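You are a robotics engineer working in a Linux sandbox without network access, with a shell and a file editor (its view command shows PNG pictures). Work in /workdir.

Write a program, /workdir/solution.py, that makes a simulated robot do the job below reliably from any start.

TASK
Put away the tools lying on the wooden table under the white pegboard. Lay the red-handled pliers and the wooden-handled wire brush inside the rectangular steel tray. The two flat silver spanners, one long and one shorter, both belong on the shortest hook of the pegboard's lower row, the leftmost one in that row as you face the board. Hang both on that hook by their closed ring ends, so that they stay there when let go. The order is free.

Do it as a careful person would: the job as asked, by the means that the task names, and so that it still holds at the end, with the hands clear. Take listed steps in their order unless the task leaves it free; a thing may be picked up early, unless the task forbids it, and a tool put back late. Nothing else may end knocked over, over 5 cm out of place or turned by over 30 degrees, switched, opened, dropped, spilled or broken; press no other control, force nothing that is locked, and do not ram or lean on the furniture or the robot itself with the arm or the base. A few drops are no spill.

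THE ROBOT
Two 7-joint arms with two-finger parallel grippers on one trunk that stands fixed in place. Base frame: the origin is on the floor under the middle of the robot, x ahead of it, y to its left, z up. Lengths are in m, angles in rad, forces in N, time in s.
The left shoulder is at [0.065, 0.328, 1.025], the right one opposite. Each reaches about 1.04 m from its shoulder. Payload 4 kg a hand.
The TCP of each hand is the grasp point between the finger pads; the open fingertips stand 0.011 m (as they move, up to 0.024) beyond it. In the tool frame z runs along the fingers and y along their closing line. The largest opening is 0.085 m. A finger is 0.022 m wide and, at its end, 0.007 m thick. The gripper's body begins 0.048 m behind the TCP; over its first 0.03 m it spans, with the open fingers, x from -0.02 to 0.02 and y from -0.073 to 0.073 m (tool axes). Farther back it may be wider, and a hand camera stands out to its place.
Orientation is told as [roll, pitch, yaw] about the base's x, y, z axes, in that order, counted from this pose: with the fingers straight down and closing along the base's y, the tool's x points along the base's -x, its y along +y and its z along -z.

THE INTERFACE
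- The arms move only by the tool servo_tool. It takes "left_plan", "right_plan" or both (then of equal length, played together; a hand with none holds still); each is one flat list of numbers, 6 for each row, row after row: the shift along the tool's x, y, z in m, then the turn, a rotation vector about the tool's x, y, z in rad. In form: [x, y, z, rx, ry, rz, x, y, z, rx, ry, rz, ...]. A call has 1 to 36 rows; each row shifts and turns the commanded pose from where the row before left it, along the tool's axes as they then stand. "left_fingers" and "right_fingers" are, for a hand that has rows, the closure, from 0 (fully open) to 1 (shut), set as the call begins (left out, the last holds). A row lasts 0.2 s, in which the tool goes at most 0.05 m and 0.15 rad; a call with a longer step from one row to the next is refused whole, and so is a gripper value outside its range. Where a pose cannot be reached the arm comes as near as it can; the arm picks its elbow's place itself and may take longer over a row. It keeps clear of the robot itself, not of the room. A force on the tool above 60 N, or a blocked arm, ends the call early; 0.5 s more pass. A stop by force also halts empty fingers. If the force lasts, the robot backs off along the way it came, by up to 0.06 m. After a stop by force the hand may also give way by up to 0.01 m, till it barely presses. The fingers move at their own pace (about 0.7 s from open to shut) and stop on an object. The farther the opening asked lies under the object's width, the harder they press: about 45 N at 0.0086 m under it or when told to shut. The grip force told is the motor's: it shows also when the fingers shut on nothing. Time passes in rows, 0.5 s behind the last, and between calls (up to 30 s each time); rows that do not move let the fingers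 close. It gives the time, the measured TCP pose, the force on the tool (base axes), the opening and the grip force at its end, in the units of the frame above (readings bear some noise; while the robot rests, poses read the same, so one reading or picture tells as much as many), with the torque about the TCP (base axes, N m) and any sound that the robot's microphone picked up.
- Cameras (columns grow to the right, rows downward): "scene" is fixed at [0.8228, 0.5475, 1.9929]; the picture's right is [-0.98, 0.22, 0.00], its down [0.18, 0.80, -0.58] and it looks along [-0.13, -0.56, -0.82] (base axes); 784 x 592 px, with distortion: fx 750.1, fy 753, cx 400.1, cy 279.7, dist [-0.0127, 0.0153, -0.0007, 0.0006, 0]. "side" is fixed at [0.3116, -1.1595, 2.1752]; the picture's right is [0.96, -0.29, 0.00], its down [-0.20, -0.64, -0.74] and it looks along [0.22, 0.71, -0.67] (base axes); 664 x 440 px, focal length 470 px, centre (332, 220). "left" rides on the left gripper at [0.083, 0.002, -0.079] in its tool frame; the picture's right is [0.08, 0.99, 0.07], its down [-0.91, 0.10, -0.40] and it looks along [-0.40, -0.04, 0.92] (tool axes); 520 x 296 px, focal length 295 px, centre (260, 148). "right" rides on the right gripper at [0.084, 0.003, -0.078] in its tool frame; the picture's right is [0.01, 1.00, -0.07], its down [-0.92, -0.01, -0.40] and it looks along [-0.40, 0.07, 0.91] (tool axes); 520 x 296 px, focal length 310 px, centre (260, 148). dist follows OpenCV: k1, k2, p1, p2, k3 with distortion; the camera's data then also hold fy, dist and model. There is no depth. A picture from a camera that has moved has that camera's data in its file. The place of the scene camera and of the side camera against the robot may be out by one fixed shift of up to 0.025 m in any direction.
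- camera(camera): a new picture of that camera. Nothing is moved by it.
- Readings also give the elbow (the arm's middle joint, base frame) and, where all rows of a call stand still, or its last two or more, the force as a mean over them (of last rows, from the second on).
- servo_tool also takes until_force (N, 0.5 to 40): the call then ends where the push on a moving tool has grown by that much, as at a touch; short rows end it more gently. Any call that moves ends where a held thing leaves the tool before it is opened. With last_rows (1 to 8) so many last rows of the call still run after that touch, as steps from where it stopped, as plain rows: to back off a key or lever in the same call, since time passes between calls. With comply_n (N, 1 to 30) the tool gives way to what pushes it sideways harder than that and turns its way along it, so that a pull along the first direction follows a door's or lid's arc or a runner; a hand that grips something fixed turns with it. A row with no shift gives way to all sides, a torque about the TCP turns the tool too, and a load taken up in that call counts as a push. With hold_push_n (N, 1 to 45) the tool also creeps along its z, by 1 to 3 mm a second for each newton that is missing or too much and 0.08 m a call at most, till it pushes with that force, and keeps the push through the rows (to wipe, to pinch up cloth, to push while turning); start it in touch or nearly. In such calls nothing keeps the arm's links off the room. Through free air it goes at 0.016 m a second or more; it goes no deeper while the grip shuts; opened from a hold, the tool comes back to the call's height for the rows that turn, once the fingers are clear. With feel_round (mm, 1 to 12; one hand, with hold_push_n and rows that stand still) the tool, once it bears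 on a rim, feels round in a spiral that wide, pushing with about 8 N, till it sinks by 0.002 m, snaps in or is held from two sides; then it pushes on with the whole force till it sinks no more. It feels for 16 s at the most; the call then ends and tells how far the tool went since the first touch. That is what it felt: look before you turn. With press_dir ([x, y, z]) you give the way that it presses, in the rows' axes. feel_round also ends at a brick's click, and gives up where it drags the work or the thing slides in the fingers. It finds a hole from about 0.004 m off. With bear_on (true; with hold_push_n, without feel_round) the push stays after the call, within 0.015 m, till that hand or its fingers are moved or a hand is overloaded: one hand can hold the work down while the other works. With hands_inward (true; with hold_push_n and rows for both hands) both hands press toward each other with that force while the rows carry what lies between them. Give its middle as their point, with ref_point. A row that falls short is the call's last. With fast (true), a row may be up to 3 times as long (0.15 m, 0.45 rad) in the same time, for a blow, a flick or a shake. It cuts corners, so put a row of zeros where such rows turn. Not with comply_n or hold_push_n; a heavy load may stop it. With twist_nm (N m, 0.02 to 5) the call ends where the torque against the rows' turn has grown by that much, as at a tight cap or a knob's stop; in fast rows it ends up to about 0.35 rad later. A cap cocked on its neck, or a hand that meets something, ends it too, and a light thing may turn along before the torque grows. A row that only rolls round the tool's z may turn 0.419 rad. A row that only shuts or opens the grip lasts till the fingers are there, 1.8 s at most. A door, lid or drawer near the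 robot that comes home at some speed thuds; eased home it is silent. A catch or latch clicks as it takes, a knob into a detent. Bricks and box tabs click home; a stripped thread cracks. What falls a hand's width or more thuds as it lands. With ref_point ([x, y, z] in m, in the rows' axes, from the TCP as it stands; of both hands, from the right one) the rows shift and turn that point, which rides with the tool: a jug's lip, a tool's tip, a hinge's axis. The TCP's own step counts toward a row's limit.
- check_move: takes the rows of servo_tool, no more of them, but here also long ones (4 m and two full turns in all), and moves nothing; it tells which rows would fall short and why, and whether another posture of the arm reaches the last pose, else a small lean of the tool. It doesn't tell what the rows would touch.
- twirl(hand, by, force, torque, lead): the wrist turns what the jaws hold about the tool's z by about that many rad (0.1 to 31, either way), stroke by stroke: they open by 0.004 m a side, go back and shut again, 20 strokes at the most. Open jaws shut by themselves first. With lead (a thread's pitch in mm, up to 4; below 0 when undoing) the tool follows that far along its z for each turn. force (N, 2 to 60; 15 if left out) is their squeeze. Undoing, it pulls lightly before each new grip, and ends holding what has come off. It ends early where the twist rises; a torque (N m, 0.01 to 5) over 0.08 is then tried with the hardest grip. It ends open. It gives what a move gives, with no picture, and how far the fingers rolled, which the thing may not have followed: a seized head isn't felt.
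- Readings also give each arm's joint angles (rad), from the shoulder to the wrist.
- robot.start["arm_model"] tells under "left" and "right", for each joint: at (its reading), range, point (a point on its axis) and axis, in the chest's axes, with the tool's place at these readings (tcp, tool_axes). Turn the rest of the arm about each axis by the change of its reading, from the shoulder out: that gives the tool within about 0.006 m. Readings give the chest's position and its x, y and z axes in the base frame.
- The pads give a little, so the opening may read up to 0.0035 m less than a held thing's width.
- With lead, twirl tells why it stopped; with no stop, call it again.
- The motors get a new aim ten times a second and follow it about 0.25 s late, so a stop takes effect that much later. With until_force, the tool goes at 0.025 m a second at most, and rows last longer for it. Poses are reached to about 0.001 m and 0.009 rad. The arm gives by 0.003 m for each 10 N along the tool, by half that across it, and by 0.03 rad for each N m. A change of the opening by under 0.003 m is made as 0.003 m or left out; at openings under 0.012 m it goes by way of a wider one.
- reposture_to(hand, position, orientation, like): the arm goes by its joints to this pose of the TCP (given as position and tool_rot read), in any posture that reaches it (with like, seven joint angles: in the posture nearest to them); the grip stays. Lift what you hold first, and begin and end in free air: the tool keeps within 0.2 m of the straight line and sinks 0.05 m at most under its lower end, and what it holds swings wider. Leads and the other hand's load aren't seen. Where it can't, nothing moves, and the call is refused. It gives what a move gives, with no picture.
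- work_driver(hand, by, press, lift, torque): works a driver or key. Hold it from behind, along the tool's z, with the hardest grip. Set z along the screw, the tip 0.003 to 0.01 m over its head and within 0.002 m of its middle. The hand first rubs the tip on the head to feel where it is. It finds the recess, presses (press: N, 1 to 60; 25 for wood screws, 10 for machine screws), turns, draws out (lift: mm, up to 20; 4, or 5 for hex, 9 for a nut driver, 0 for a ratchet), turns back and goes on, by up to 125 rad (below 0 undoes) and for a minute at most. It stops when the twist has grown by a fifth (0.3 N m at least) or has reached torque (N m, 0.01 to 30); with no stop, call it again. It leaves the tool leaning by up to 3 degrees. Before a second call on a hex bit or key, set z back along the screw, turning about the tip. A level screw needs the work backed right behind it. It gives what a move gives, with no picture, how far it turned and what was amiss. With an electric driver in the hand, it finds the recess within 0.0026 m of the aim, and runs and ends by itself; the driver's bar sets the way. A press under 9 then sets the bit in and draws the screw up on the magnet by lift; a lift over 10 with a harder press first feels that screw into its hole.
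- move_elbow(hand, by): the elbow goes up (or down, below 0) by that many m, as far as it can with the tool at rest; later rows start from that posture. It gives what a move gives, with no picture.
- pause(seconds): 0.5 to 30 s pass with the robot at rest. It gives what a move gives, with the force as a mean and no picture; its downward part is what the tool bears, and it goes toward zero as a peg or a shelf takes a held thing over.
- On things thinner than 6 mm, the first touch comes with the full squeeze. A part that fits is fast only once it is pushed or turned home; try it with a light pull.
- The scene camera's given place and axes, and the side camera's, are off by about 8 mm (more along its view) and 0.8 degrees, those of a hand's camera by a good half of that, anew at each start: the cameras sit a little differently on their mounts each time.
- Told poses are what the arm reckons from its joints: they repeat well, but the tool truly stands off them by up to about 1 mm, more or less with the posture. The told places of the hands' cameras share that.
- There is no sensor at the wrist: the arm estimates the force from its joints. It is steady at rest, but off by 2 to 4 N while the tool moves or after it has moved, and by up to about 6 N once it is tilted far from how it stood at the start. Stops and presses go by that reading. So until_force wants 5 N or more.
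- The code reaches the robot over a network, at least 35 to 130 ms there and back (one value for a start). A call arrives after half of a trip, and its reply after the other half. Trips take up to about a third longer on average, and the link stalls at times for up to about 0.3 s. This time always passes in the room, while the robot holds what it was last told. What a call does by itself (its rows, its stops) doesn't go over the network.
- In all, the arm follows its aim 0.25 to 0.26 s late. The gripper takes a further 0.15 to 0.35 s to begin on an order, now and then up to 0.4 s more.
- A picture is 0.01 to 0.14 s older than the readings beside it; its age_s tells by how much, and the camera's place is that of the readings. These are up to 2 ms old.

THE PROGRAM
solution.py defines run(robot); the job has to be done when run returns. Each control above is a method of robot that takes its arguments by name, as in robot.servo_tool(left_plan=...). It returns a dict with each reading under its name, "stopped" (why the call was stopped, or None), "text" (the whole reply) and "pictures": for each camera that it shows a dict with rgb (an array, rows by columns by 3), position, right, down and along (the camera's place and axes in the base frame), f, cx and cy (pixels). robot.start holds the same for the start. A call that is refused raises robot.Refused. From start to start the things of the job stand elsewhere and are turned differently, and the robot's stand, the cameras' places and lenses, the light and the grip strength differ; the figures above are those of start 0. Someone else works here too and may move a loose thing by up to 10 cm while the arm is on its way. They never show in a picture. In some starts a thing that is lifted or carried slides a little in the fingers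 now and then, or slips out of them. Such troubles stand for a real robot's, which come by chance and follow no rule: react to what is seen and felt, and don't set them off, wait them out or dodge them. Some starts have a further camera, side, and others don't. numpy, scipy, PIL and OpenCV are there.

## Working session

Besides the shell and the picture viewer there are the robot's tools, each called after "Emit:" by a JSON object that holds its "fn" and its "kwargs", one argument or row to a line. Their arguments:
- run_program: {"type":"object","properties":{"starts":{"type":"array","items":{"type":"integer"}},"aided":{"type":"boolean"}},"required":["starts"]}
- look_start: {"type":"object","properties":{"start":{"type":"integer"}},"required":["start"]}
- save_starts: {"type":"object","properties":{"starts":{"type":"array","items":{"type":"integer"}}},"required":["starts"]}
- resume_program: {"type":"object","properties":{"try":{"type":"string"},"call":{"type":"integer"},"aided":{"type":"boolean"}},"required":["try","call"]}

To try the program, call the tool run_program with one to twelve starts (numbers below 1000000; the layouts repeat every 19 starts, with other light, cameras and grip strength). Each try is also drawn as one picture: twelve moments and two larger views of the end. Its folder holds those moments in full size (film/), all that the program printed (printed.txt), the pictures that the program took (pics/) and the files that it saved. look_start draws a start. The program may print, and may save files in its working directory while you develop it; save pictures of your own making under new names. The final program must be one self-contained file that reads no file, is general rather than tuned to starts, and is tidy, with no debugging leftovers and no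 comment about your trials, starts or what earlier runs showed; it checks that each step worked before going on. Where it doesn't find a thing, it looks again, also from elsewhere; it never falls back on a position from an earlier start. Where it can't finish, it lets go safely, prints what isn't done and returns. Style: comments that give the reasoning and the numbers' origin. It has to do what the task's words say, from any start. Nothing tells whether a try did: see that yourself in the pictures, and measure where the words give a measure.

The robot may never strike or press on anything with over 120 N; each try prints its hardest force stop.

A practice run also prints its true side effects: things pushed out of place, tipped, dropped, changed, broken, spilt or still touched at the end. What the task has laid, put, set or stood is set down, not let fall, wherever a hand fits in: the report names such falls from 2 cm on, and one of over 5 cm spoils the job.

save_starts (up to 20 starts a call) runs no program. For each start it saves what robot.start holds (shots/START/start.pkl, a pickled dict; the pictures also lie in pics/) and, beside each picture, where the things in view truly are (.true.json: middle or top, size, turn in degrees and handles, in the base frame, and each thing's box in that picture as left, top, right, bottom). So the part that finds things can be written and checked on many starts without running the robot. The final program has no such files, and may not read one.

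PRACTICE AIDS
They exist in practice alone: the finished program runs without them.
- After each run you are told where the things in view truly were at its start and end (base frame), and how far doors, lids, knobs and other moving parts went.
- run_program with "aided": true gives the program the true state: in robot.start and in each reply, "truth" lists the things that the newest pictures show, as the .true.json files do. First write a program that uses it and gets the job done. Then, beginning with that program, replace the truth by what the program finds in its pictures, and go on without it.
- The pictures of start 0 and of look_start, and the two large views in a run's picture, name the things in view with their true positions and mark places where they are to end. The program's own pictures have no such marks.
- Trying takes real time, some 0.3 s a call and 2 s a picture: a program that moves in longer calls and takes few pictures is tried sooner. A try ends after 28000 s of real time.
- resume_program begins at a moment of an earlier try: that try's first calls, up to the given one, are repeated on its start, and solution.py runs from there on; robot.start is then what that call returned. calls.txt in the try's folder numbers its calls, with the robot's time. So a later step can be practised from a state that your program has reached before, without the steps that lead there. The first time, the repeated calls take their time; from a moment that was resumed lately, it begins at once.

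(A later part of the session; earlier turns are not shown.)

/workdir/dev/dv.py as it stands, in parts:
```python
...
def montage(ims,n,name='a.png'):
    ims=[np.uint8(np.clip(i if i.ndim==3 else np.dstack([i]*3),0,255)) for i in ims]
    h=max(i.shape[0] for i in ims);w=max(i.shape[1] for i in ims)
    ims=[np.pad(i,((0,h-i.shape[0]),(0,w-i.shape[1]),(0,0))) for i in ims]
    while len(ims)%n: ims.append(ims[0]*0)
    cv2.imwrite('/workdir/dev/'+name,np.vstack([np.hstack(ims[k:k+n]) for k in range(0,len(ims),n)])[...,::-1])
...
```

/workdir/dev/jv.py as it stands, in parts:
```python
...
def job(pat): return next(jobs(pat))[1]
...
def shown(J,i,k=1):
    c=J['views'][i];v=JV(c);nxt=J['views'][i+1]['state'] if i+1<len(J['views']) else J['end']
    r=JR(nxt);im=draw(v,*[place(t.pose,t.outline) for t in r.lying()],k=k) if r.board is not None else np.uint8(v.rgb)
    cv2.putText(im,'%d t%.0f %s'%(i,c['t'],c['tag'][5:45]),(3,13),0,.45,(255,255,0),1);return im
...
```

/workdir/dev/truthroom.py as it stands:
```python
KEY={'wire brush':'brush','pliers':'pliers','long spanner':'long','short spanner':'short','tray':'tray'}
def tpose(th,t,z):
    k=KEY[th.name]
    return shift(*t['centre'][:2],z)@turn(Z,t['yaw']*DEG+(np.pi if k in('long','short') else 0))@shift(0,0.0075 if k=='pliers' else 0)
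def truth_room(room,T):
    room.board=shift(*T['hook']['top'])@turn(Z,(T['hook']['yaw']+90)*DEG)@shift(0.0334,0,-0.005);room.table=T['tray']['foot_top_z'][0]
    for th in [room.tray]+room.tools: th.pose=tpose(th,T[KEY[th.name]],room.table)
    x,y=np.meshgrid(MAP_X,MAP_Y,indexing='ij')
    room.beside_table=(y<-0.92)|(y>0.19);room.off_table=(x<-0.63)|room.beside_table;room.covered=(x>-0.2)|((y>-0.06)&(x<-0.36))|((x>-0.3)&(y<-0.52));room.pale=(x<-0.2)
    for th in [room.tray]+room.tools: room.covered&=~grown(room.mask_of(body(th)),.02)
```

```bash
cd /workdir/dev; cat parts/50_things.py parts/60_room.py
```

```text
# --------------------------------------------------------------------------------------
# The things. Outlines are in mm, read off close pictures that were rectified to the table;
# x runs along a thing, from its middle, and z = 0 is what it lies on. Seen from above, the
# thing is to the right of each line.
# --------------------------------------------------------------------------------------


def both_sides(*lines):
    return [[(x, side * y, *z) for x, y, *z in line][::side] for line in lines for side in (1, -1)]


def arc(x, radius, first, last, y=0):
    angles = np.linspace(first, last, 19) * DEG
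    return np.column_stack([x + radius * np.cos(angles), y + radius * np.sin(angles)])


def along_lines(lines, spacing, level=None):
    """Evenly spaced points (m) on polylines (mm), and the lines' directions there."""
    points, directions = [], []
    for line in lines:
        line = np.array([(*point, level)[:3] for point in line]) / 1000
        run = np.r_[0, np.cumsum(np.linalg.norm(np.diff(line, axis=0), axis=1))]
        stops = np.linspace(0, run[-1], int(run[-1] / spacing) + 2)
        ends = np.column_stack([np.interp(stops, run, values) for values in line.T])
        points.append((ends[1:] + ends[:-1]) / 2)
        directions.append(unit(np.diff(ends, axis=0)))
    return np.vstack(points), np.vstack(directions)


class Shape:
    """A thing as it looks from above while it lies on one of its faces."""

    def __init__(self, outline, level, top, holds=(), fingertips=0, gapes=False):
        lines = [along_lines(lines, 0.0025, level) for lines in outline.values()]
        self.points, self.directions = np.hstack(lines)
        self.colours = np.repeat(list(outline), [len(points) for points, _ in lines])
        self.outward = np.cross(Z, self.directions)
        x = self.points[:, 0] / np.abs(self.points[:, 0]).max()
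        parts = np.array([x < -0.7, np.abs(x) <= 0.7, x > 0.7])
        self.parts = parts / parts.sum(1, keepdims=True)  # to average over each end and the middle
        self.level, self.top = level / 1000, top / 1000  # heights of the outline, of the top
        self.holds = np.array(holds) / 1000  # x and width of places to grip, the balanced first
        self.fingertips = fingertips / 1000  # how high they stay over the table
        self.gapes = gapes  # whether it has to be squeezed shut before it is carried


class Thing:
    def __init__(self, name, *shapes):
        self.name, self.shapes = name, shapes
        self.shape, self.pose, self.scale = shapes[0], None, 1.0
        self.last_seen = None  # where to begin looking for it while its pose isn't known

    @property
    def outline(self):
        return self.shape.points * self.scale

    @property
    def footprint(self):
        return self.outline[::3] * [1, 1, 0]


def body(thing):
    """Points that fill a thing's outline where it lies, by strokes from there to its axis."""
    outline = thing.shape.points * thing.scale
    shares = np.linspace(0, 1, int(np.abs(outline[:, 1]).max() / 0.001))
    outline = np.vstack([outline, outline + 0.0012 * thing.shape.directions])
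    return place(thing.pose, np.vstack([outline * [1, share, 1] for share in shares]))


class Spanner(Thing):
    """A combination spanner, with its ring towards +x. Its jaw slants to either side,
    depending on the face it lies on, so of that only the throat is drawn."""

    def __init__(self, name, ring, head, shaft, thickness, prong):
        (x, outer, inner), (head_x, head_radius) = ring, head

        def rim(radius, first, last, z):
            return [(*point, z) for point in arc(x, radius, first, last)]

        hole = rim(inner, 0, 180, thickness)
        outline = both_sides(arc(head_x, head_radius, 130, 40), arc(head_x - 2, inner - 2, 0, 80),
                             shaft, rim(outer - 0.5, 135, 0, thickness - 1), hole)
        holds = [(at, 2 * np.interp(at, *np.transpose(shaft)) + 1) for at in (-3, -18, 12)]
        super().__init__(name, Shape({STEEL: outline}, 0.6 * thickness, thickness, holds, -1))
        self.prong = prong
        self.sizes = np.array([x, outer, inner, thickness]) / 1000
        # The ring as the hand that holds it sees it: the upper face within its rounded rim,
        # the flanks, and the far side of the hole's lower edge.
        flank = [(x, outer, thickness - 1.5), *rim(outer, 90, 125, 1)]
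        self.ring_lines = along_lines(both_sides(rim(0.95 * outer, 0, 180, thickness), hole, flank,
                                                 rim(inner, 0, 45, 0)), 0.002)

    @property
    def ring(self):
        x, _, _, thickness = self.sizes * self.scale
        return shift(x, 0, thickness / 2)


def the_tray():
    rim = [(-149, 0), *arc(-139, 10, 180, 90, 99), *arc(139, 10, 90, 0, 99), (149, 0)]
    return Thing("tray", Shape({STEEL: both_sides(rim)}, 44, 45))


def the_brush():
    back = [(-133, 0), (-131, 7), (-122, 11.5), (-90, 12), (-20, 10), (-8, 10.5), (12, 14.5),
            (118, 14.5), (129, 11), (133, 0)]
    holds = [(25, 30), (50, 30), (-25, 20.5), (75, 30), (-50, 21.5)]
    return Thing("wire brush", Shape({ORANGE: both_sides(back, arc(-123, 4, 0, 180))}, 33, 40, holds, 14))


def the_pliers():
    """The pliers shut, and hinged open about their rivet in steps of 6 degrees. Open ones are
    taken where the widest opening fits about them, at worst by the shanks."""
    handle = [(-86, 20), (-82, 26.5), (-50, 26.5), (-20, 24.5), (0, 22.5), (11, 23), (16, 18),
              (14, 8), (7, 6), (-2, 9), (-30, 12.5), (-60, 14.5), (-82, 14.5), (-86, 20)]
    shank, jaw = [(16, 17.5), (34, 11), (46, 12.5)], [(46, 12.5), (66, 12.5), (86, 6), (86, 0)]

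    def hinged(line, degrees):
        return (np.array(line) - [46, 0]) @ turn(Z, -degrees * DEG)[:2, :2] + [46, 0]

    shapes = []
    for gape in range(0, 50, 6):
        outline = {RED: both_sides(hinged(handle, -gape / 2)),
                   STEEL: both_sides(hinged(shank, -gape / 2), hinged(jaw, gape / 2))}
        holds = [(max(5, gape - 18), 67)] if gape else [(5, 48), (-20, 51), (50, 25)]
        shapes.append(Shape(outline, 9, 18, holds, 1, gapes=gape > 0))
    return Thing("pliers", *shapes)


def the_spanners():
    long = [(-86, 15.5), (-70, 12.7), (-40, 11.4), (0, 11), (70, 10.4), (90, 10.8), (101, 12.5)]
    short = [(-72, 12), (-58, 10), (-33, 9), (0, 8.6), (58, 8.3), (74, 8.6), (83, 10)]
    return (Spanner("long spanner", (114.5, 18.1, 12.5), (-107, 25), long, 13.6, PRONG_Y),
            Spanner("short spanner", (94.5, 14, 9.7), (-88, 19.5), short, 11, -PRONG_Y))


# --------------------------------------------------------------------------------------
# The room: what is known of the board, the table and the things on it.
# --------------------------------------------------------------------------------------

PRONG_Y = 0.011
TRAY_FLOOR = 0.002
CELL = 0.0025
# The map of the table, in the hook's axes: generous about a table as wide as the board.
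MAP_X, MAP_Y = np.arange(-0.8, 0, CELL), np.arange(-1.15, 0.35, CELL)


def distance_from(mask):
    return ndimage.distance_transform_edt(~mask) * CELL


def grown(mask, by):
    return distance_from(mask) <= by


def wider_than(mask, width):
    return grown(~grown(~mask, width / 2), width / 2)


class Room:
    def __init__(self):
        self.board = None  # on the board at the hook; x into the board, y to the left, z up
        self.table = 0.8  # the height of its top; a usual one, until it is measured
        self.table_touched = False
        self.tray, self.spanners = the_tray(), the_spanners()
        # In the order of work: the brush needs a whole side of the tray.
        self.tools = [the_brush(), the_pliers(), *self.spanners]
        self.hung, self.laid = [], []  # what was let go on the hook, and in the tray
        # Maps: where the table isn't known to be bare, where what covers it is white or green,
        # and what lies off the table or beyond its two ends.
        self.covered = np.ones((len(MAP_X), len(MAP_Y)), bool)
        self.pale, self.green, self.off_table, self.beside_table = np.zeros((4, *self.covered.shape), bool)
        self.beside_table[np.ix_(MAP_X > -0.6, (MAP_Y < -0.95) | (MAP_Y > 0.25))] = True

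    @property
    def ground(self):
        """The hook's axes, lowered to the table."""
        return shift(z=self.table - self.board[2, 3]) @ self.board

    def chart(self, level=0.0):
        """The map's points, so high over the table."""
        return place(self.ground, lattice(MAP_X, MAP_Y, [level])).reshape(len(MAP_X), -1, 3)

    def from_above(self, view, image, level=0.0):
        """An image of a view laid on the map, and where it shows the map."""
        layers = view.sample(np.dstack([image, view.clear]), self.chart(level))
        return layers[..., :-1], cv2.erode(layers[..., -1], np.ones((7, 7))) > 0.99

    def cells(self, points):
        x, y, _ = np.moveaxis(within(self.board, points), -1, 0)
        return tuple(np.clip(np.rint((v - axis[0]) / CELL).astype(int), 0, len(axis) - 1)
                     for v, axis in ((x, MAP_X), (y, MAP_Y)))

    def mask_of(self, points):
        mask = np.zeros_like(self.covered)
        mask[self.cells(points)] = True
        return mask

    def lying(self, *but):
        return [thing for thing in (self.tray, *self.tools)
                if thing not in but and thing.pose is not None]

    def note_touch(self, height):
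        for thing in self.lying():
            thing.pose = shift(z=height - self.table) @ thing.pose
        self.table, self.table_touched = height, True

    def note_clutter(self, views):
        """Map what these views show on the table besides the tools and the tray. Bare wood
        has one hue, and no sharp edges across its grain, which runs along the board."""
        votes, known = np.zeros((4, *self.covered.shape)), np.zeros_like(self.covered)
        for view in views:
            light = np.log(view.rgb.mean(2) + 12)
            layers, seen = self.from_above(view, np.dstack(
                [view.hue, view.colours[..., STEEL], light, blur(light, 1) - blur(light, 4)]))
            hue, (steel, light, detail) = layers[..., :2], np.moveaxis(layers[..., 2:], -1, 0)
            wooden = seen & (steel < 0.3)
            if wooden.sum() < 2000:
                continue
            wood, white = np.median(hue[wooden], 0), steel * (light > np.median(light[wooden]))
            # Sheen on the wood weakens its hue by up to a third, but doesn't turn it.
            weaker, turned = hue @ wood / (wood @ wood) - 1, hue @ unit(wood[::-1] * [1, -1])
            unlike = np.max(np.abs([weaker / 0.45, turned / 0.05, np.gradient(detail, axis=1) / 0.018]), 0)
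            eye, hidden = view.pose[:3, 3], [np.empty((0, 3))]
            for thing in self.lying():
                hidden += [eye + (body(thing) - eye) / (1 - share * thing.shape.top / (eye[2] - self.table))
                           for share in (0, 0.5, 1)]
            hidden = grown(self.mask_of(np.vstack(hidden)), 0.012)
            known, seen = known | (seen & hidden), seen & ~hidden
            votes += seen * np.array([np.minimum(unlike, 1.7), white, hue[..., 0] < -0.2, seen])
        odd, pale, green, weight = votes
        found = ~grown(~grown(wider_than(odd > weight, 0.005), 0.015), 0.015)
        self.covered = np.where(weight > 0, wider_than(found, 0.015), self.covered & ~known)
        self.pale = np.where(weight > 0, pale > 0.5 * weight, self.pale)
        self.green = np.where(weight > 0, green > 0.4 * weight, self.green)

    def note_table_edges(self):
        """The table is the rectangle about the largest bare patch, less what overhangs it."""
        patches, _ = ndimage.label(wider_than(~self.covered, 0.04))
        bare = patches == np.bincount(patches[patches > 0]).argmax()
        bare &= ~grown(self.mask_of(body(self.tray)), 0.03)
        rows, columns = (np.flatnonzero(count > 0.15 * count.max()) for count in (bare.sum(1), bare.sum(0)))
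        self.off_table[:] = True
        self.off_table[rows[0]:, columns[0]:columns[-1]] = False
        self.beside_table = ~grown(~self.off_table, 0.04)
        self.beside_table[:rows[0]] = False

    def obstacles(self, but):
        """For each obstacle, the map of the distance from it, and its height. Heights of
        clutter go by its looks: wide and white is paper, anything else that is wide a cup or sieve, and
        the rest stones or a scoop. Furniture may stand next to the table's ends."""
        clutter = self.covered & ~grown(self.off_table | self.mask_of(body(but)), 0.015)
        clutter &= ~grown(wider_than(clutter & self.pale, 0.08), 0.04)
        tall = grown(wider_than(clutter, 0.08) | wider_than(self.green, 0.015), 0.04)
        found = [(self.mask_of(body(tool)), tool.shape.top) for tool in self.lying(but, self.tray)]
        found += [(self.mask_of(place(self.tray.pose, self.tray.outline)), self.tray.shape.top),
                  (clutter, 0.035), (clutter & tall, 0.12),
                  (self.beside_table, 1.0)]
        return [(distance_from(mask), top) for mask, top in found if mask.any()]

    def bare_distance(self, but):
        taken = self.mask_of(np.vstack([body(thing) for thing in self.lying(but)]))
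        return distance_from(self.covered | self.off_table | taken)

    def is_over_tray(self, points):
        return (np.abs(within(self.tray.pose, points)) < np.abs(self.tray.outline).max(0))[:, :2].all()

    def lies_in_tray(self, tool):
        return (tool.pose is not None and self.tray.pose is not None
                and self.is_over_tray(place(tool.pose, tool.outline)))
```

```bash
cd /workdir/dev; python jv.py 027_start5 228 240 m | cut -c1-190;  python jv.py 027_start5 290 303 m | cut -c1-190; python jv.py 027_start5 264 303 v
```

```text
99 228.8 servo l move swing travel reach_down [0.798, 0.119, 0.936] F [0.5, 2.1, 0.4] w 0.0853 [0.2, 1.0, 0.0, 0.7, -0.2, 1.1, -2.6]  
100 229.7 servo l move travel reach_down [0.797, 0.118, 0.903] F [-0.7, 1.7, 0.8] w 0.0853 [0.2, 1.0, 0.0, 0.8, -0.2, 1.1, -2.6]  
102 233.1 servo l move reach_down [0.792, 0.121, 0.841] F [0.2, -0.6, 0.3] w 0.0472 [0.2, 1.0, -0.0, 0.9, -0.2, 0.9, -2.5]  
104 235.7 servo l move feel_down reach_down [0.79, 0.123, 0.798] F [-0.9, 0.0, 0.7] w 0.0472 [0.2, 1.1, -0.0, 0.9, -0.2, 0.8, -2.5]  
105 239.2 servo l move feel_down reach_down [0.79, 0.123, 0.781] F [0.2, 0.4, 3.4] w 0.0472 [0.2, 1.1, -0.0, 0.9, -0.2, 0.8, -2.5] stopped in row 14 (left hand): the force on the tool change
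130 290.7 servo r move swing travel reach_down [0.553, 0.344, 0.927] F [-1.1, -4.8, -1.7] w 0.0853 [0.9, 1.0, -0.2, 0.7, 0.3, 0.9, -0.4]  
131 291.6 servo r move travel reach_down [0.553, 0.344, 0.897] F [-0.3, -4.3, -0.7] w 0.0853 [0.9, 1.1, -0.1, 0.8, 0.4, 0.8, -0.4]  
133 295.0 servo r move reach_down [0.556, 0.344, 0.835] F [-1.6, -3.8, -1.8] w 0.0472 [0.9, 1.1, -0.1, 0.8, 0.4, 0.7, -0.4]  
135 297.6 servo r move feel_down reach_down [0.557, 0.343, 0.792] F [-2.4, -4.8, -1.6] w 0.0472 [0.9, 1.2, -0.1, 0.8, 0.4, 0.6, -0.4]  
136 299.8 servo r move feel_down reach_down [0.557, 0.344, 0.787] F [-2.4, -5.3, -0.3] w 0.0472 [0.9, 1.2, -0.1, 0.8, 0.4, 0.6, -0.4] stopped in row 8 (right hand): the force on the tool cha
137 301.3 servo r move feel_down reach_down [0.557, 0.343, 0.787] F [-3.2, -4.9, 0.4] w 0.0472 [0.9, 1.2, -0.1, 0.9, 0.4, 0.6, -0.4] stopped in row 5 (right hand): the force on the tool chan
138 302.8 servo r move [0.557, 0.344, 0.787] F [-2.4, -4.9, 0.6] w 0.0472 [0.9, 1.2, -0.1, 0.8, 0.4, 0.6, -0.4]  
```

View /workdir/dev/a.png

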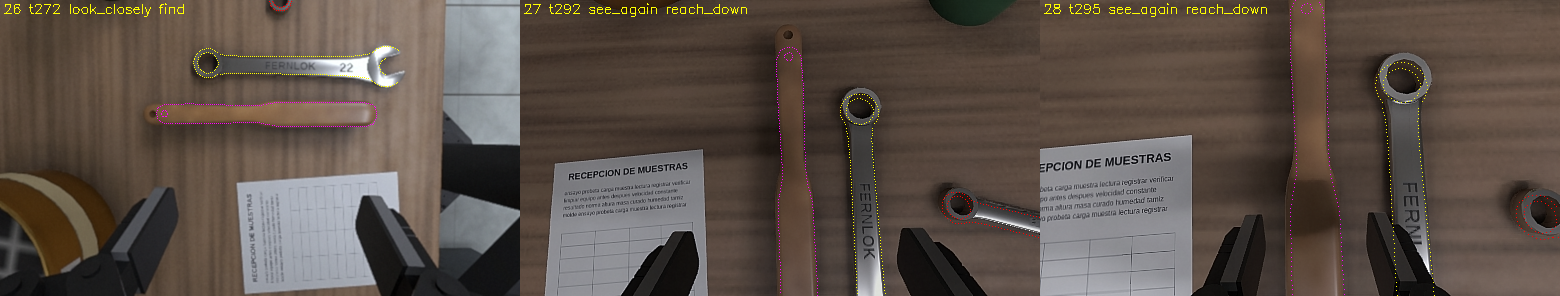

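```bash
cd /workdir/dev; cat dv.py | head -60; ls /workdir/runs/027_start5; cat t29.py
```

```text
from lib import *
import pickle,glob,sys
np.set_printoptions(precision=2,suppress=True,linewidth=200)
def logs(pat):
    for f in sorted(glob.glob(f'/workdir/runs/{pat}/log.pkl'),key=lambda f:int(f.split('start')[1].split('/')[0])): yield f.split('/')[-2],pickle.load(open(f,'rb'))
class FA:
    white=np.zeros(2);wood=np.array([.2,.2]);mount_error=np.eye(4)
    def read(s,n): return s.width
def V(c,E=np.eye(4),a=None):
    a=a or FA();a.mount_error=E;a.pose=c['tool'];a.width=c['width'];return View(c,a)
def HK(T): return shift(*T['hook']['top'])@turn(Z,(T['hook']['yaw']+90)*DEG)
def montage(ims,n,name='a.png'):
    ims=[np.uint8(np.clip(i if i.ndim==3 else np.dstack([i]*3),0,255)) for i in ims]
    h=max(i.shape[0] for i in ims);w=max(i.shape[1] for i in ims)
    ims=[np.pad(i,((0,h-i.shape[0]),(0,w-i.shape[1]),(0,0))) for i in ims]
    while len(ims)%n: ims.append(ims[0]*0)
    cv2.imwrite('/workdir/dev/'+name,np.vstack([np.hstack(ims[k:k+n]) for k in range(0,len(ims),n)])[...,::-1])
def calib(n,L):
    import os
    f=f'/workdir/runs/{n}/cal.pkl'
    if not os.path.exists(f):
        H=HK(L[0]['T']);o={}
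        for h in ('left','right'):
            k=[i for i,c in enumerate(L) if c['cam']==h and c['tag'] in('board','hook')];vs=[V(L[i]) for i in k]
            try: E,P,S=adjust(vs,H@shift(0.033,-0.3))
            except Exception as e: print(n,h,e);E,P,S=np.eye(4),None,None
            o[h]=(E,P,S,{i:v.pose for i,v in zip(k,vs)})
        pickle.dump(o,open(f,'wb'))
    o=pickle.load(open(f,'rb'));vs=[];A={h:FA() for h in o}
    for i,c in enumerate(L):
        if c['cam'] not in o: continue
        v=V(c,o[c['cam']][0],A[c['cam']]);v.pose=o[c['cam']][3].get(i,v.pose);v.tag=c['tag'];v.cam=c['cam'];v.truth=c['truth'];v.c=c;vs.append(v)
    room=Room();truth_room(room,L[0]['T'])
    for h,a in A.items():
        def med(vs,P):
            w=np.vstack([v.sample(hues(v.rgb),P)[v.sample(v.clear,P)>0.99] for v in vs]);return np.median(w,0)
        a.white=med([v for v in vs if v.cam==h and v.tag=='board'],place(room.board,lattice([0],np.arange(-.6,.05,.02),np.arange(-.15,.15,.02))))
        tv=[v for v in vs if v.cam==h and v.tag=='table']
        if tv: a.wood=med(tv,place(room.ground,lattice(np.arange(-.45,-.15,.02),np.arange(-.5,-.1,.02),[0])))-a.white
    return o,vs
def TP(t,z): return shift(*t['centre'][:2],z)@turn(Z,t['yaw']*DEG)
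exec(open('/workdir/dev/truthroom.py').read())
def draw(v,*sets,k=1):
    im=cv2.resize(np.uint8(v.rgb),None,fx=k,fy=k,interpolation=cv2.INTER_CUBIC)
    for P,col in zip(sets,[(0,255,0),(255,0,255),(0,255,255),(255,255,0),(255,0,0),(0,0,255)]*3):
        for x,y in np.rint((v.project(P)+.5)*k-.5).astype(int):
            if 0<=y<im.shape[0] and 0<=x<im.shape[1]: im[y,x]=col
    return im

def refine(*a):
    m=Match(*a);return m.likeness,m.seen,m.pose,m.scale
def roommap(room):
    O=room.obstacles(room.tray);im=np.zeros(room.covered.shape+(3,));im[room.covered]=70;im[room.off_table]=(0,0,90)
    for d,top in O: im[d==0]={0.035:(255,160,0),0.12:(255,0,0),1.0:(120,0,120)}.get(top,(0,255,0))
    return im[::-1,::-1]
calls.txt
film
film.png
job.pkl
notes.txt
pics
printed.txt
solution.py
from jv import *
TB={1:.7655,3:.7545,4:.7585,7:.768,9:.7675,10:.7625,11:.7655,12:.769,13:.7595,14:.7515,15:.7675,16:.763}
for n,J in jobs('026_*'):
    cs=[c for c in J['views'] if 'find_table' in c['tag']];room=JR(cs[0]);vs=[JV(c) for c in cs];tb=TB[int(n.split('start')[1])];o=[]
    for h in('','l','r'):
        w=[v for v,c in zip(vs,cs) if c['cam'].startswith(h)]
        o.append('%s%d %5.1f'%(h,len(w),(table_height(room,w)-tb)*1e3) if len(w)>1 else '   -    ')
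    E={c['cam']:step_between(np.eye(4),c['E'])*1e3 for c in J['views']}
    print(n,*o,'hook %.1f'%((room.board[2,3]-tb)*1e3),*[np.round(e,1) for e in E.values()],[round(-within(room.board,np.array(c['position']))[0],2).item() for c in J['views'] if 'second' in c['tag']][:1])
```

```bash
cd /workdir/dev; ls -d ../runs/*_start5; cat > t40.py <<'E'
from jv import *
J=job('027_start5')
for k,m in enumerate(J['moves'],1):
    if 'feel_down' in m['tag'] and m.get('stopped'):
        h=m['side'];print(k,m['t'],h[0],m[h+'_position'],m[h+'_tool_rot'],m[h+'_width'],m[h+'_contact_force'],m[h+'_torque'],m['chest position'],m[h+'_elbow'])
print(J['moves'][135]['stopped']);print(J['moves'][135].keys())
for c in J['views']:
    if 200<c['t']<300: print(c['t'],c['cam'],c['state']['table'].round(4),[(n[0],round(float(v[1]),3)) for n,v in c['state']['things'].items()])
E
python t40.py; python jv.py 027_start5 654 700 v
```

```text
../runs/005_start5
../runs/027_start5
105 239.2 l [0.7903, 0.1231, 0.7813] [-0.002, -0.379, -0.696] 0.0472 [0.2, 0.4, 3.4] [0.07, 0.27, 0.04] [-0.0, 0.0, 1.0247] [0.43, 0.2609, 1.2121]
136 299.8 r [0.557, 0.3435, 0.7866] [-0.001, 0.578, -2.372] 0.0472 [-2.4, -5.3, -0.3] [0.91, -0.4, -0.01] [-0.0, 0.0, 1.0247] [0.2952, -0.02, 1.1841]
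137 301.3 r [0.557, 0.3429, 0.7867] [-0.001, 0.578, -2.372] 0.0472 [-3.2, -4.9, 0.4] [0.81, -0.25, -0.04] [-0.0, 0.0, 1.0247] [0.295, -0.02, 1.1849]
159 356.5 r [0.5414, 0.3298, 0.7866] [-0.003, 0.581, -2.372] 0.0472 [-0.7, -2.4, -1.7] [0.7, -0.26, -0.14] [-0.0, 0.0, 1.0247] [0.2889, -0.0258, 1.205]
160 358.2 r [0.5409, 0.3302, 0.7867] [0.003, 0.574, -2.368] 0.0472 [-1.1, -3.1, -1.4] [0.59, -0.27, -0.13] [-0.0, 0.0, 1.0247] [0.288, -0.0251, 1.204]
182 411.1 r [0.5402, 0.3279, 0.7866] [-0.004, 0.58, -2.375] 0.0472 [0.3, -6.2, -0.7] [0.88, -0.08, 0.05] [-0.0, 0.0, 1.0247] [0.2879, -0.0271, 1.2059]
183 412.9 r [0.5401, 0.3284, 0.7866] [-0.004, 0.581, -2.372] 0.0472 [0.8, -5.0, -0.9] [0.9, -0.17, 0.11] [-0.0, 0.0, 1.0247] [0.2879, -0.0271, 1.2059]
207 469.9 r [0.5572, 0.345, 0.7866] [-0.003, 0.579, -2.375] 0.0472 [0.5, -4.8, -2.8] [0.9, -0.13, 0.12] [-0.0, 0.0, 1.0247] [0.2909, -0.0158, 1.1828]
208 471.5 r [0.5569, 0.3444, 0.7869] [0.002, 0.573, -2.372] 0.0472 [-0.9, -4.3, -2.6] [0.9, -0.27, 0.08] [-0.0, 0.0, 1.0247] [0.29, -0.0151, 1.182]
230 525.1 r [0.555, 0.346, 0.7866] [-0.003, 0.58, -2.395] 0.0472 [-1.0, -3.8, 1.2] [0.74, -0.26, 0.03] [-0.0, 0.0, 1.0247] [0.2879, -0.014, 1.1829]
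231 526.7 r [0.5551, 0.3462, 0.7868] [0.002, 0.574, -2.391] 0.0472 [-0.9, -3.9, 1.1] [0.69, -0.11, 0.14] [-0.0, 0.0, 1.0247] [0.2881, -0.013, 1.1823]
256 586.2 r [0.5563, 0.3438, 0.7867] [-0.004, 0.574, -2.379] 0.0472 [-1.6, -5.9, -0.7] [0.98, -0.51, 0.1] [-0.0, 0.0, 1.0247] [0.2911, -0.0159, 1.1841]
257 588.0 r [0.5561, 0.3437, 0.7867] [-0.002, 0.579, -2.367] 0.0472 [-1.3, -6.0, -0.6] [1.02, -0.36, 0.2] [-0.0, 0.0, 1.0247] [0.2921, -0.018, 1.1852]
276 634.8 l [0.6896, 0.0464, 0.7747] [0.002, -0.003, 2.032] 0.0673 [-0.4, 0.6, 2.7] [-0.14, -0.04, 0.01] [-0.0, 0.0, 1.0247] [0.4201, 0.1761, 1.1791]
306 697.0 r [0.6582, 0.0564, 0.7813] [-0.012, 0.791, 2.487] 0.0673 [-2.3, -3.3, 0.8] [0.61, -0.29, 0.29] [-0.0, 0.0, 1.0247] [0.307, -0.018, 1.161]
307 698.5 r [0.6579, 0.0562, 0.7815] [-0.007, 0.784, 2.491] 0.0673 [-2.4, -3.1, 0.9] [0.38, -0.38, 0.21] [-0.0, 0.0, 1.0247] [0.3078, -0.0188, 1.162]
340 768.4 l [0.5866, 0.2886, 0.7796] [-0.002, -0.002, -2.396] 0.041 [0.6, 3.2, 1.1] [-0.45, 0.16, 0.06] [-0.0, 0.0, 1.0247] [0.367, 0.3088, 1.312]
365 809.8 l [0.629, 0.0828, 0.7803] [-0.002, 0.878, 2.501] 0.041 [0.4, 1.6, 1.1] [-0.2, 0.12, -0.07] [-0.0, 0.0, 1.0247] [0.365, 0.1979, 1.2828]
400 874.8 l [0.7075, 0.1647, 0.7804] [0.0, 0.002, -1.073] 0.0364 [-1.0, 1.5, 0.9] [-0.12, -0.1, 0.07] [-0.0, 0.0, 1.0247] [0.421, 0.2169, 1.208]
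428 921.9 l [0.7053, 0.1678, 0.7806] [0.0, 0.876, 2.878] 0.0356 [0.5, 2.2, 1.0] [-0.01, 0.1, -0.25] [-0.0, 0.0, 1.0247] [0.388, 0.26, 1.2789]
476 1039.1 r [0.5568, 0.3476, 0.7858] [0.0, 0.787, -2.388] 0.0472 [-3.4, -6.6, -1.9] [1.24, -0.77, 0.12] [-0.0, 0.0, 1.0247] [0.2522, 0.0001, 1.2008]
477 1040.8 r [0.5564, 0.3479, 0.7856] [-0.005, 0.792, -2.389] 0.0472 [-3.3, -6.3, -1.2] [1.19, -0.59, -0.03] [-0.0, 0.0, 1.0247] [0.251, 0.0011, 1.2021]
500 1104.7 r [0.5401, 0.329, 0.7863] [-0.002, 0.581, -2.388] 0.0493 [-0.6, -4.3, -0.1] [0.82, -0.13, 0.01] [-0.0, 0.0, 1.0247] [0.2832, -0.0232, 1.2059]
501 1106.3 r [0.5399, 0.3298, 0.7861] [-0.003, 0.576, -2.379] 0.0493 [-1.2, -4.7, -0.5] [0.79, -0.35, -0.15] [-0.0, 0.0, 1.0247] [0.2862, -0.024, 1.205]
stopped in row 8 (right hand): the force on the tool changed by as much as was asked; the commanded pose now lies on the row's line, as far along as the tool got
dict_keys(['stopped', 't', 'left_position', 'left_tool_rot', 'left_contact_force', 'left_torque', 'left_width', 'left_finger_force', 'left_joint angles', 'left_elbow', 'right_position', 'right_tool_rot', 'right_contact_force', 'right_torque', 'right_width', 'right_finger_force', 'right_joint angles', 'right_elbow', "right joints allow a turn about the tool's z of", 'chest position', 'chest axes', 'stopped in row 8 (right hand)', 'call', 'tag', 'args', 'side'])
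207.3 left 0.763 [('t', 0.994), ('w', 1.0), ('p', 1.004), ('l', 1.006), ('s', 0.996)]
210.7 left 0.763 [('t', 0.994), ('w', 1.0), ('p', 1.004), ('l', 1.006), ('s', 0.996)]
221.9 left 0.763 [('t', 0.994), ('w', 1.0), ('p', 1.004), ('l', 1.006), ('s', 0.996)]
229.7 left 0.763 [('t', 0.994), ('w', 0.962), ('p', 1.004), ('l', 1.006), ('s', 0.996)]
233.1 left 0.763 [('t', 0.994), ('w', 0.962), ('p', 1.004), ('l', 1.006), ('s', 0.996)]
242.3 left 0.7573 [('t', 0.994), ('w', 0.962), ('p', 1.004), ('l', 1.006), ('s', 0.996)]
272.0 left 0.7573 [('t', 0.994), ('w', 0.962), ('p', 1.004), ('l', 1.006), ('s', 0.996)]
291.6 right 0.7573 [('t', 0.994), ('w', 0.968), ('p', 1.004), ('l', 1.006), ('s', 0.996)]
295.0 right 0.7573 [('t', 0.994), ('w', 0.968), ('p', 1.004), ('l', 1.006), ('s', 0.996)]
```

View /workdir/dev/a.png

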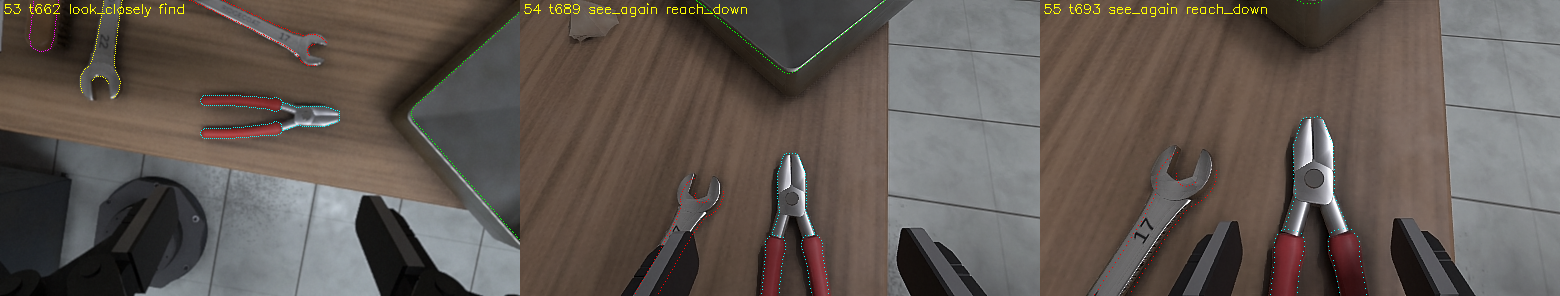

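```bash
cd /workdir/dev; python jv.py 027_start20 360 369 m | cut -c1-170; python jv.py 027_start20 765 775 m | cut -c1-170;  python jv.py 027_start20 1090 1102 m | cut -c1-170; cat > t41.py <<'E'
from jv import *
J=job('027_start20')
montage([shown(J,i) for i,c in enumerate(J['views']) if 'check_tray' in c['tag'] or 320<c['t']<335 or 1490<c['t']<1520][:9],3)
E
python t41.py; cat t23.py
```

```text
133 reposture_to reposture swing travel carry lay it found no way there; nothing moved
163 362.1 servo r move feel_down reach_down [0.738, -0.157, 0.789] F [-0.6, -0.1, 2.5] w 0.0436 [0.5, 1.0, 0.5, 1.7, 1.0, -0.6, -1.0] stopped in row 10 (right hand): the 
164 362.9 servo r move reach_down [0.737, -0.158, 0.791] F [0.2, -0.8, 0.5] w 0.0436 [0.5, 1.0, 0.5, 1.7, 1.0, -0.6, -1.0]  
165 364.7 servo r move pick_up [0.737, -0.158, 0.792] F [0.1, -0.5, 0.5] w 0.0239 [0.5, 1.0, 0.5, 1.7, 1.0, -0.6, -1.0]  
167 366.6 servo r move pick_up [0.737, -0.158, 0.811] F [-0.1, 0.0, -0.8] w 0.0239 [0.5, 0.9, 0.5, 1.7, 1.0, -0.6, -1.1]  
168 368.1 servo r move withdraw carry lay [0.737, -0.158, 0.921] F [-1.1, -0.8, -0.4] w 0.0 [0.4, 0.7, 0.4, 1.7, 1.6, -0.4, -1.5] stopped in row 5 (right hand): the held 
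133 reposture_to reposture swing travel carry lay it found no way there; nothing moved
344 766.1 servo r move lower lay [0.849, -0.336, 0.85] F [-1.5, -0.6, 1.6] w 0.0488 [-0.1, 1.1, 0.0, 0.7, -0.4, 1.0, -1.6]  
345 768.0 servo r move lower lay [0.849, -0.337, 0.836] F [-2.8, 0.0, 1.7] w 0.0488 [-0.1, 1.1, 0.0, 0.7, -0.4, 1.0, -1.6] stopped in row 2 (right hand): the force on the
346 769.4 servo r move withdraw travel put_back [0.849, -0.337, 0.95] F [-1.6, -1.0, -1.4] w 0.0488 [-0.1, 1.1, 0.0, 0.5, -0.4, 1.3, -1.7]  
347 771.5 servo r move swing travel put_back [0.71, -0.25, 0.939] F [-2.7, -1.2, 0.1] w 0.0488 [-0.1, 1.0, -0.1, 0.7, -0.3, 1.6, -1.4]  
348 772.5 servo r move travel put_back [0.71, -0.25, 0.92] F [-2.6, 0.2, 0.2] w 0.0488 [-0.1, 1.0, -0.1, 0.7, -0.3, 1.5, -1.4]  
349 773.9 servo r move put_back [0.711, -0.25, 0.84] F [-1.2, 0.1, 0.2] w 0.0488 [-0.1, 1.1, -0.1, 0.8, -0.3, 1.3, -1.3]  
133 reposture_to reposture swing travel carry lay it found no way there; nothing moved
497 1091.4 servo r move swing travel carry lay [0.854, -0.312, 0.948] F [-0.5, -0.5, 0.0] w 0.0484 [-0.3, 1.1, -0.3, 0.6, -0.2, 1.1, 1.5]  
498 1092.2 servo r move travel carry lay [0.853, -0.312, 0.931] F [-1.7, 0.1, 0.2] w 0.0484 [-0.3, 1.1, -0.3, 0.7, -0.2, 1.0, 1.5]  
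500 1094.9 servo r move lower lay [0.853, -0.312, 0.85] F [-0.5, -0.1, -0.9] w 0.0484 [-0.3, 1.2, -0.4, 0.8, -0.2, 0.9, 1.6]  
501 1096.6 servo r move lower lay [0.854, -0.312, 0.836] F [-0.5, 0.7, 1.9] w 0.0484 [-0.3, 1.2, -0.4, 0.8, -0.2, 0.9, 1.6] stopped in row 1 (right hand): the force on th
502 1098.0 servo r move withdraw travel put_back [0.853, -0.312, 0.948] F [-0.9, -0.8, -1.6] w 0.0484 [-0.3, 1.1, -0.4, 0.6, -0.2, 1.1, 1.5]  
503 1099.8 servo r move swing travel put_back [0.709, -0.253, 0.94] F [-2.4, -0.2, -1.3] w 0.0484 [-0.2, 1.1, -0.4, 0.6, -0.2, 1.6, 1.7]  
504 1100.8 servo r move travel put_back [0.71, -0.253, 0.921] F [-3.3, -1.6, -1.7] w 0.0484 [-0.3, 1.1, -0.4, 0.6, -0.2, 1.5, 1.7]  
from jv import *
# replay the plans of a run: python t23.py run [t0 t1]
J=job(sys.argv[1]);t0,t1=map(float,sys.argv[2:4]) if len(sys.argv)>2 else (0,1e9);ims=[];Vs=J['views']
for i,c in enumerate(Vs):
    if 'pick_up' in c['tag'] and 'pick_up' not in Vs[i-1]['tag'] and t0<c['t']<t1:
        room=JR(c);arms=JA(J,room);th=min(room.lying(room.tray),key=lambda t:np.linalg.norm((t.pose-c['tool'])[:2,3]))
        p=Planner(room,th);p.cost,a,g,goal=p.next_move(arms,0);im=roommap(room)[::-1,::-1].copy()
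        o='%.0f %s %s%.0f(%.1f) here: hand%.0f eff%.1f'%(c['t'],th.name,a.side[0],np.arcsin(g.pose[2,0])/DEG,p.cost,p.gap(th.pose[None],g.corners)[0]*1e3,a.kin.effort(above((th.pose@g.pose)[None]))[0])
        im[room.cells(place(th.pose,g.corners))]=255
        if goal is not None:
            o+=' goal: tilt%.0f hand%.0f thing%.0f eff%.1f spare%.0f'%(np.arccos(min(1,goal[2,2]))/DEG,p.gap(goal[None],g.corners)[0]*1e3,p.gap(goal[None],th.outline)[0]*1e3,a.kin.effort(above((goal@g.pose)[None]))[0],a.kin.spare_reach(goal@g.pose)*1e3)
            im[room.cells(place(goal,th.outline))]=(0,255,255);im[room.cells(place(goal,g.corners))]=255
        print(o);ims.append(im[::-1,::-1])
montage(ims[:9],3)
```

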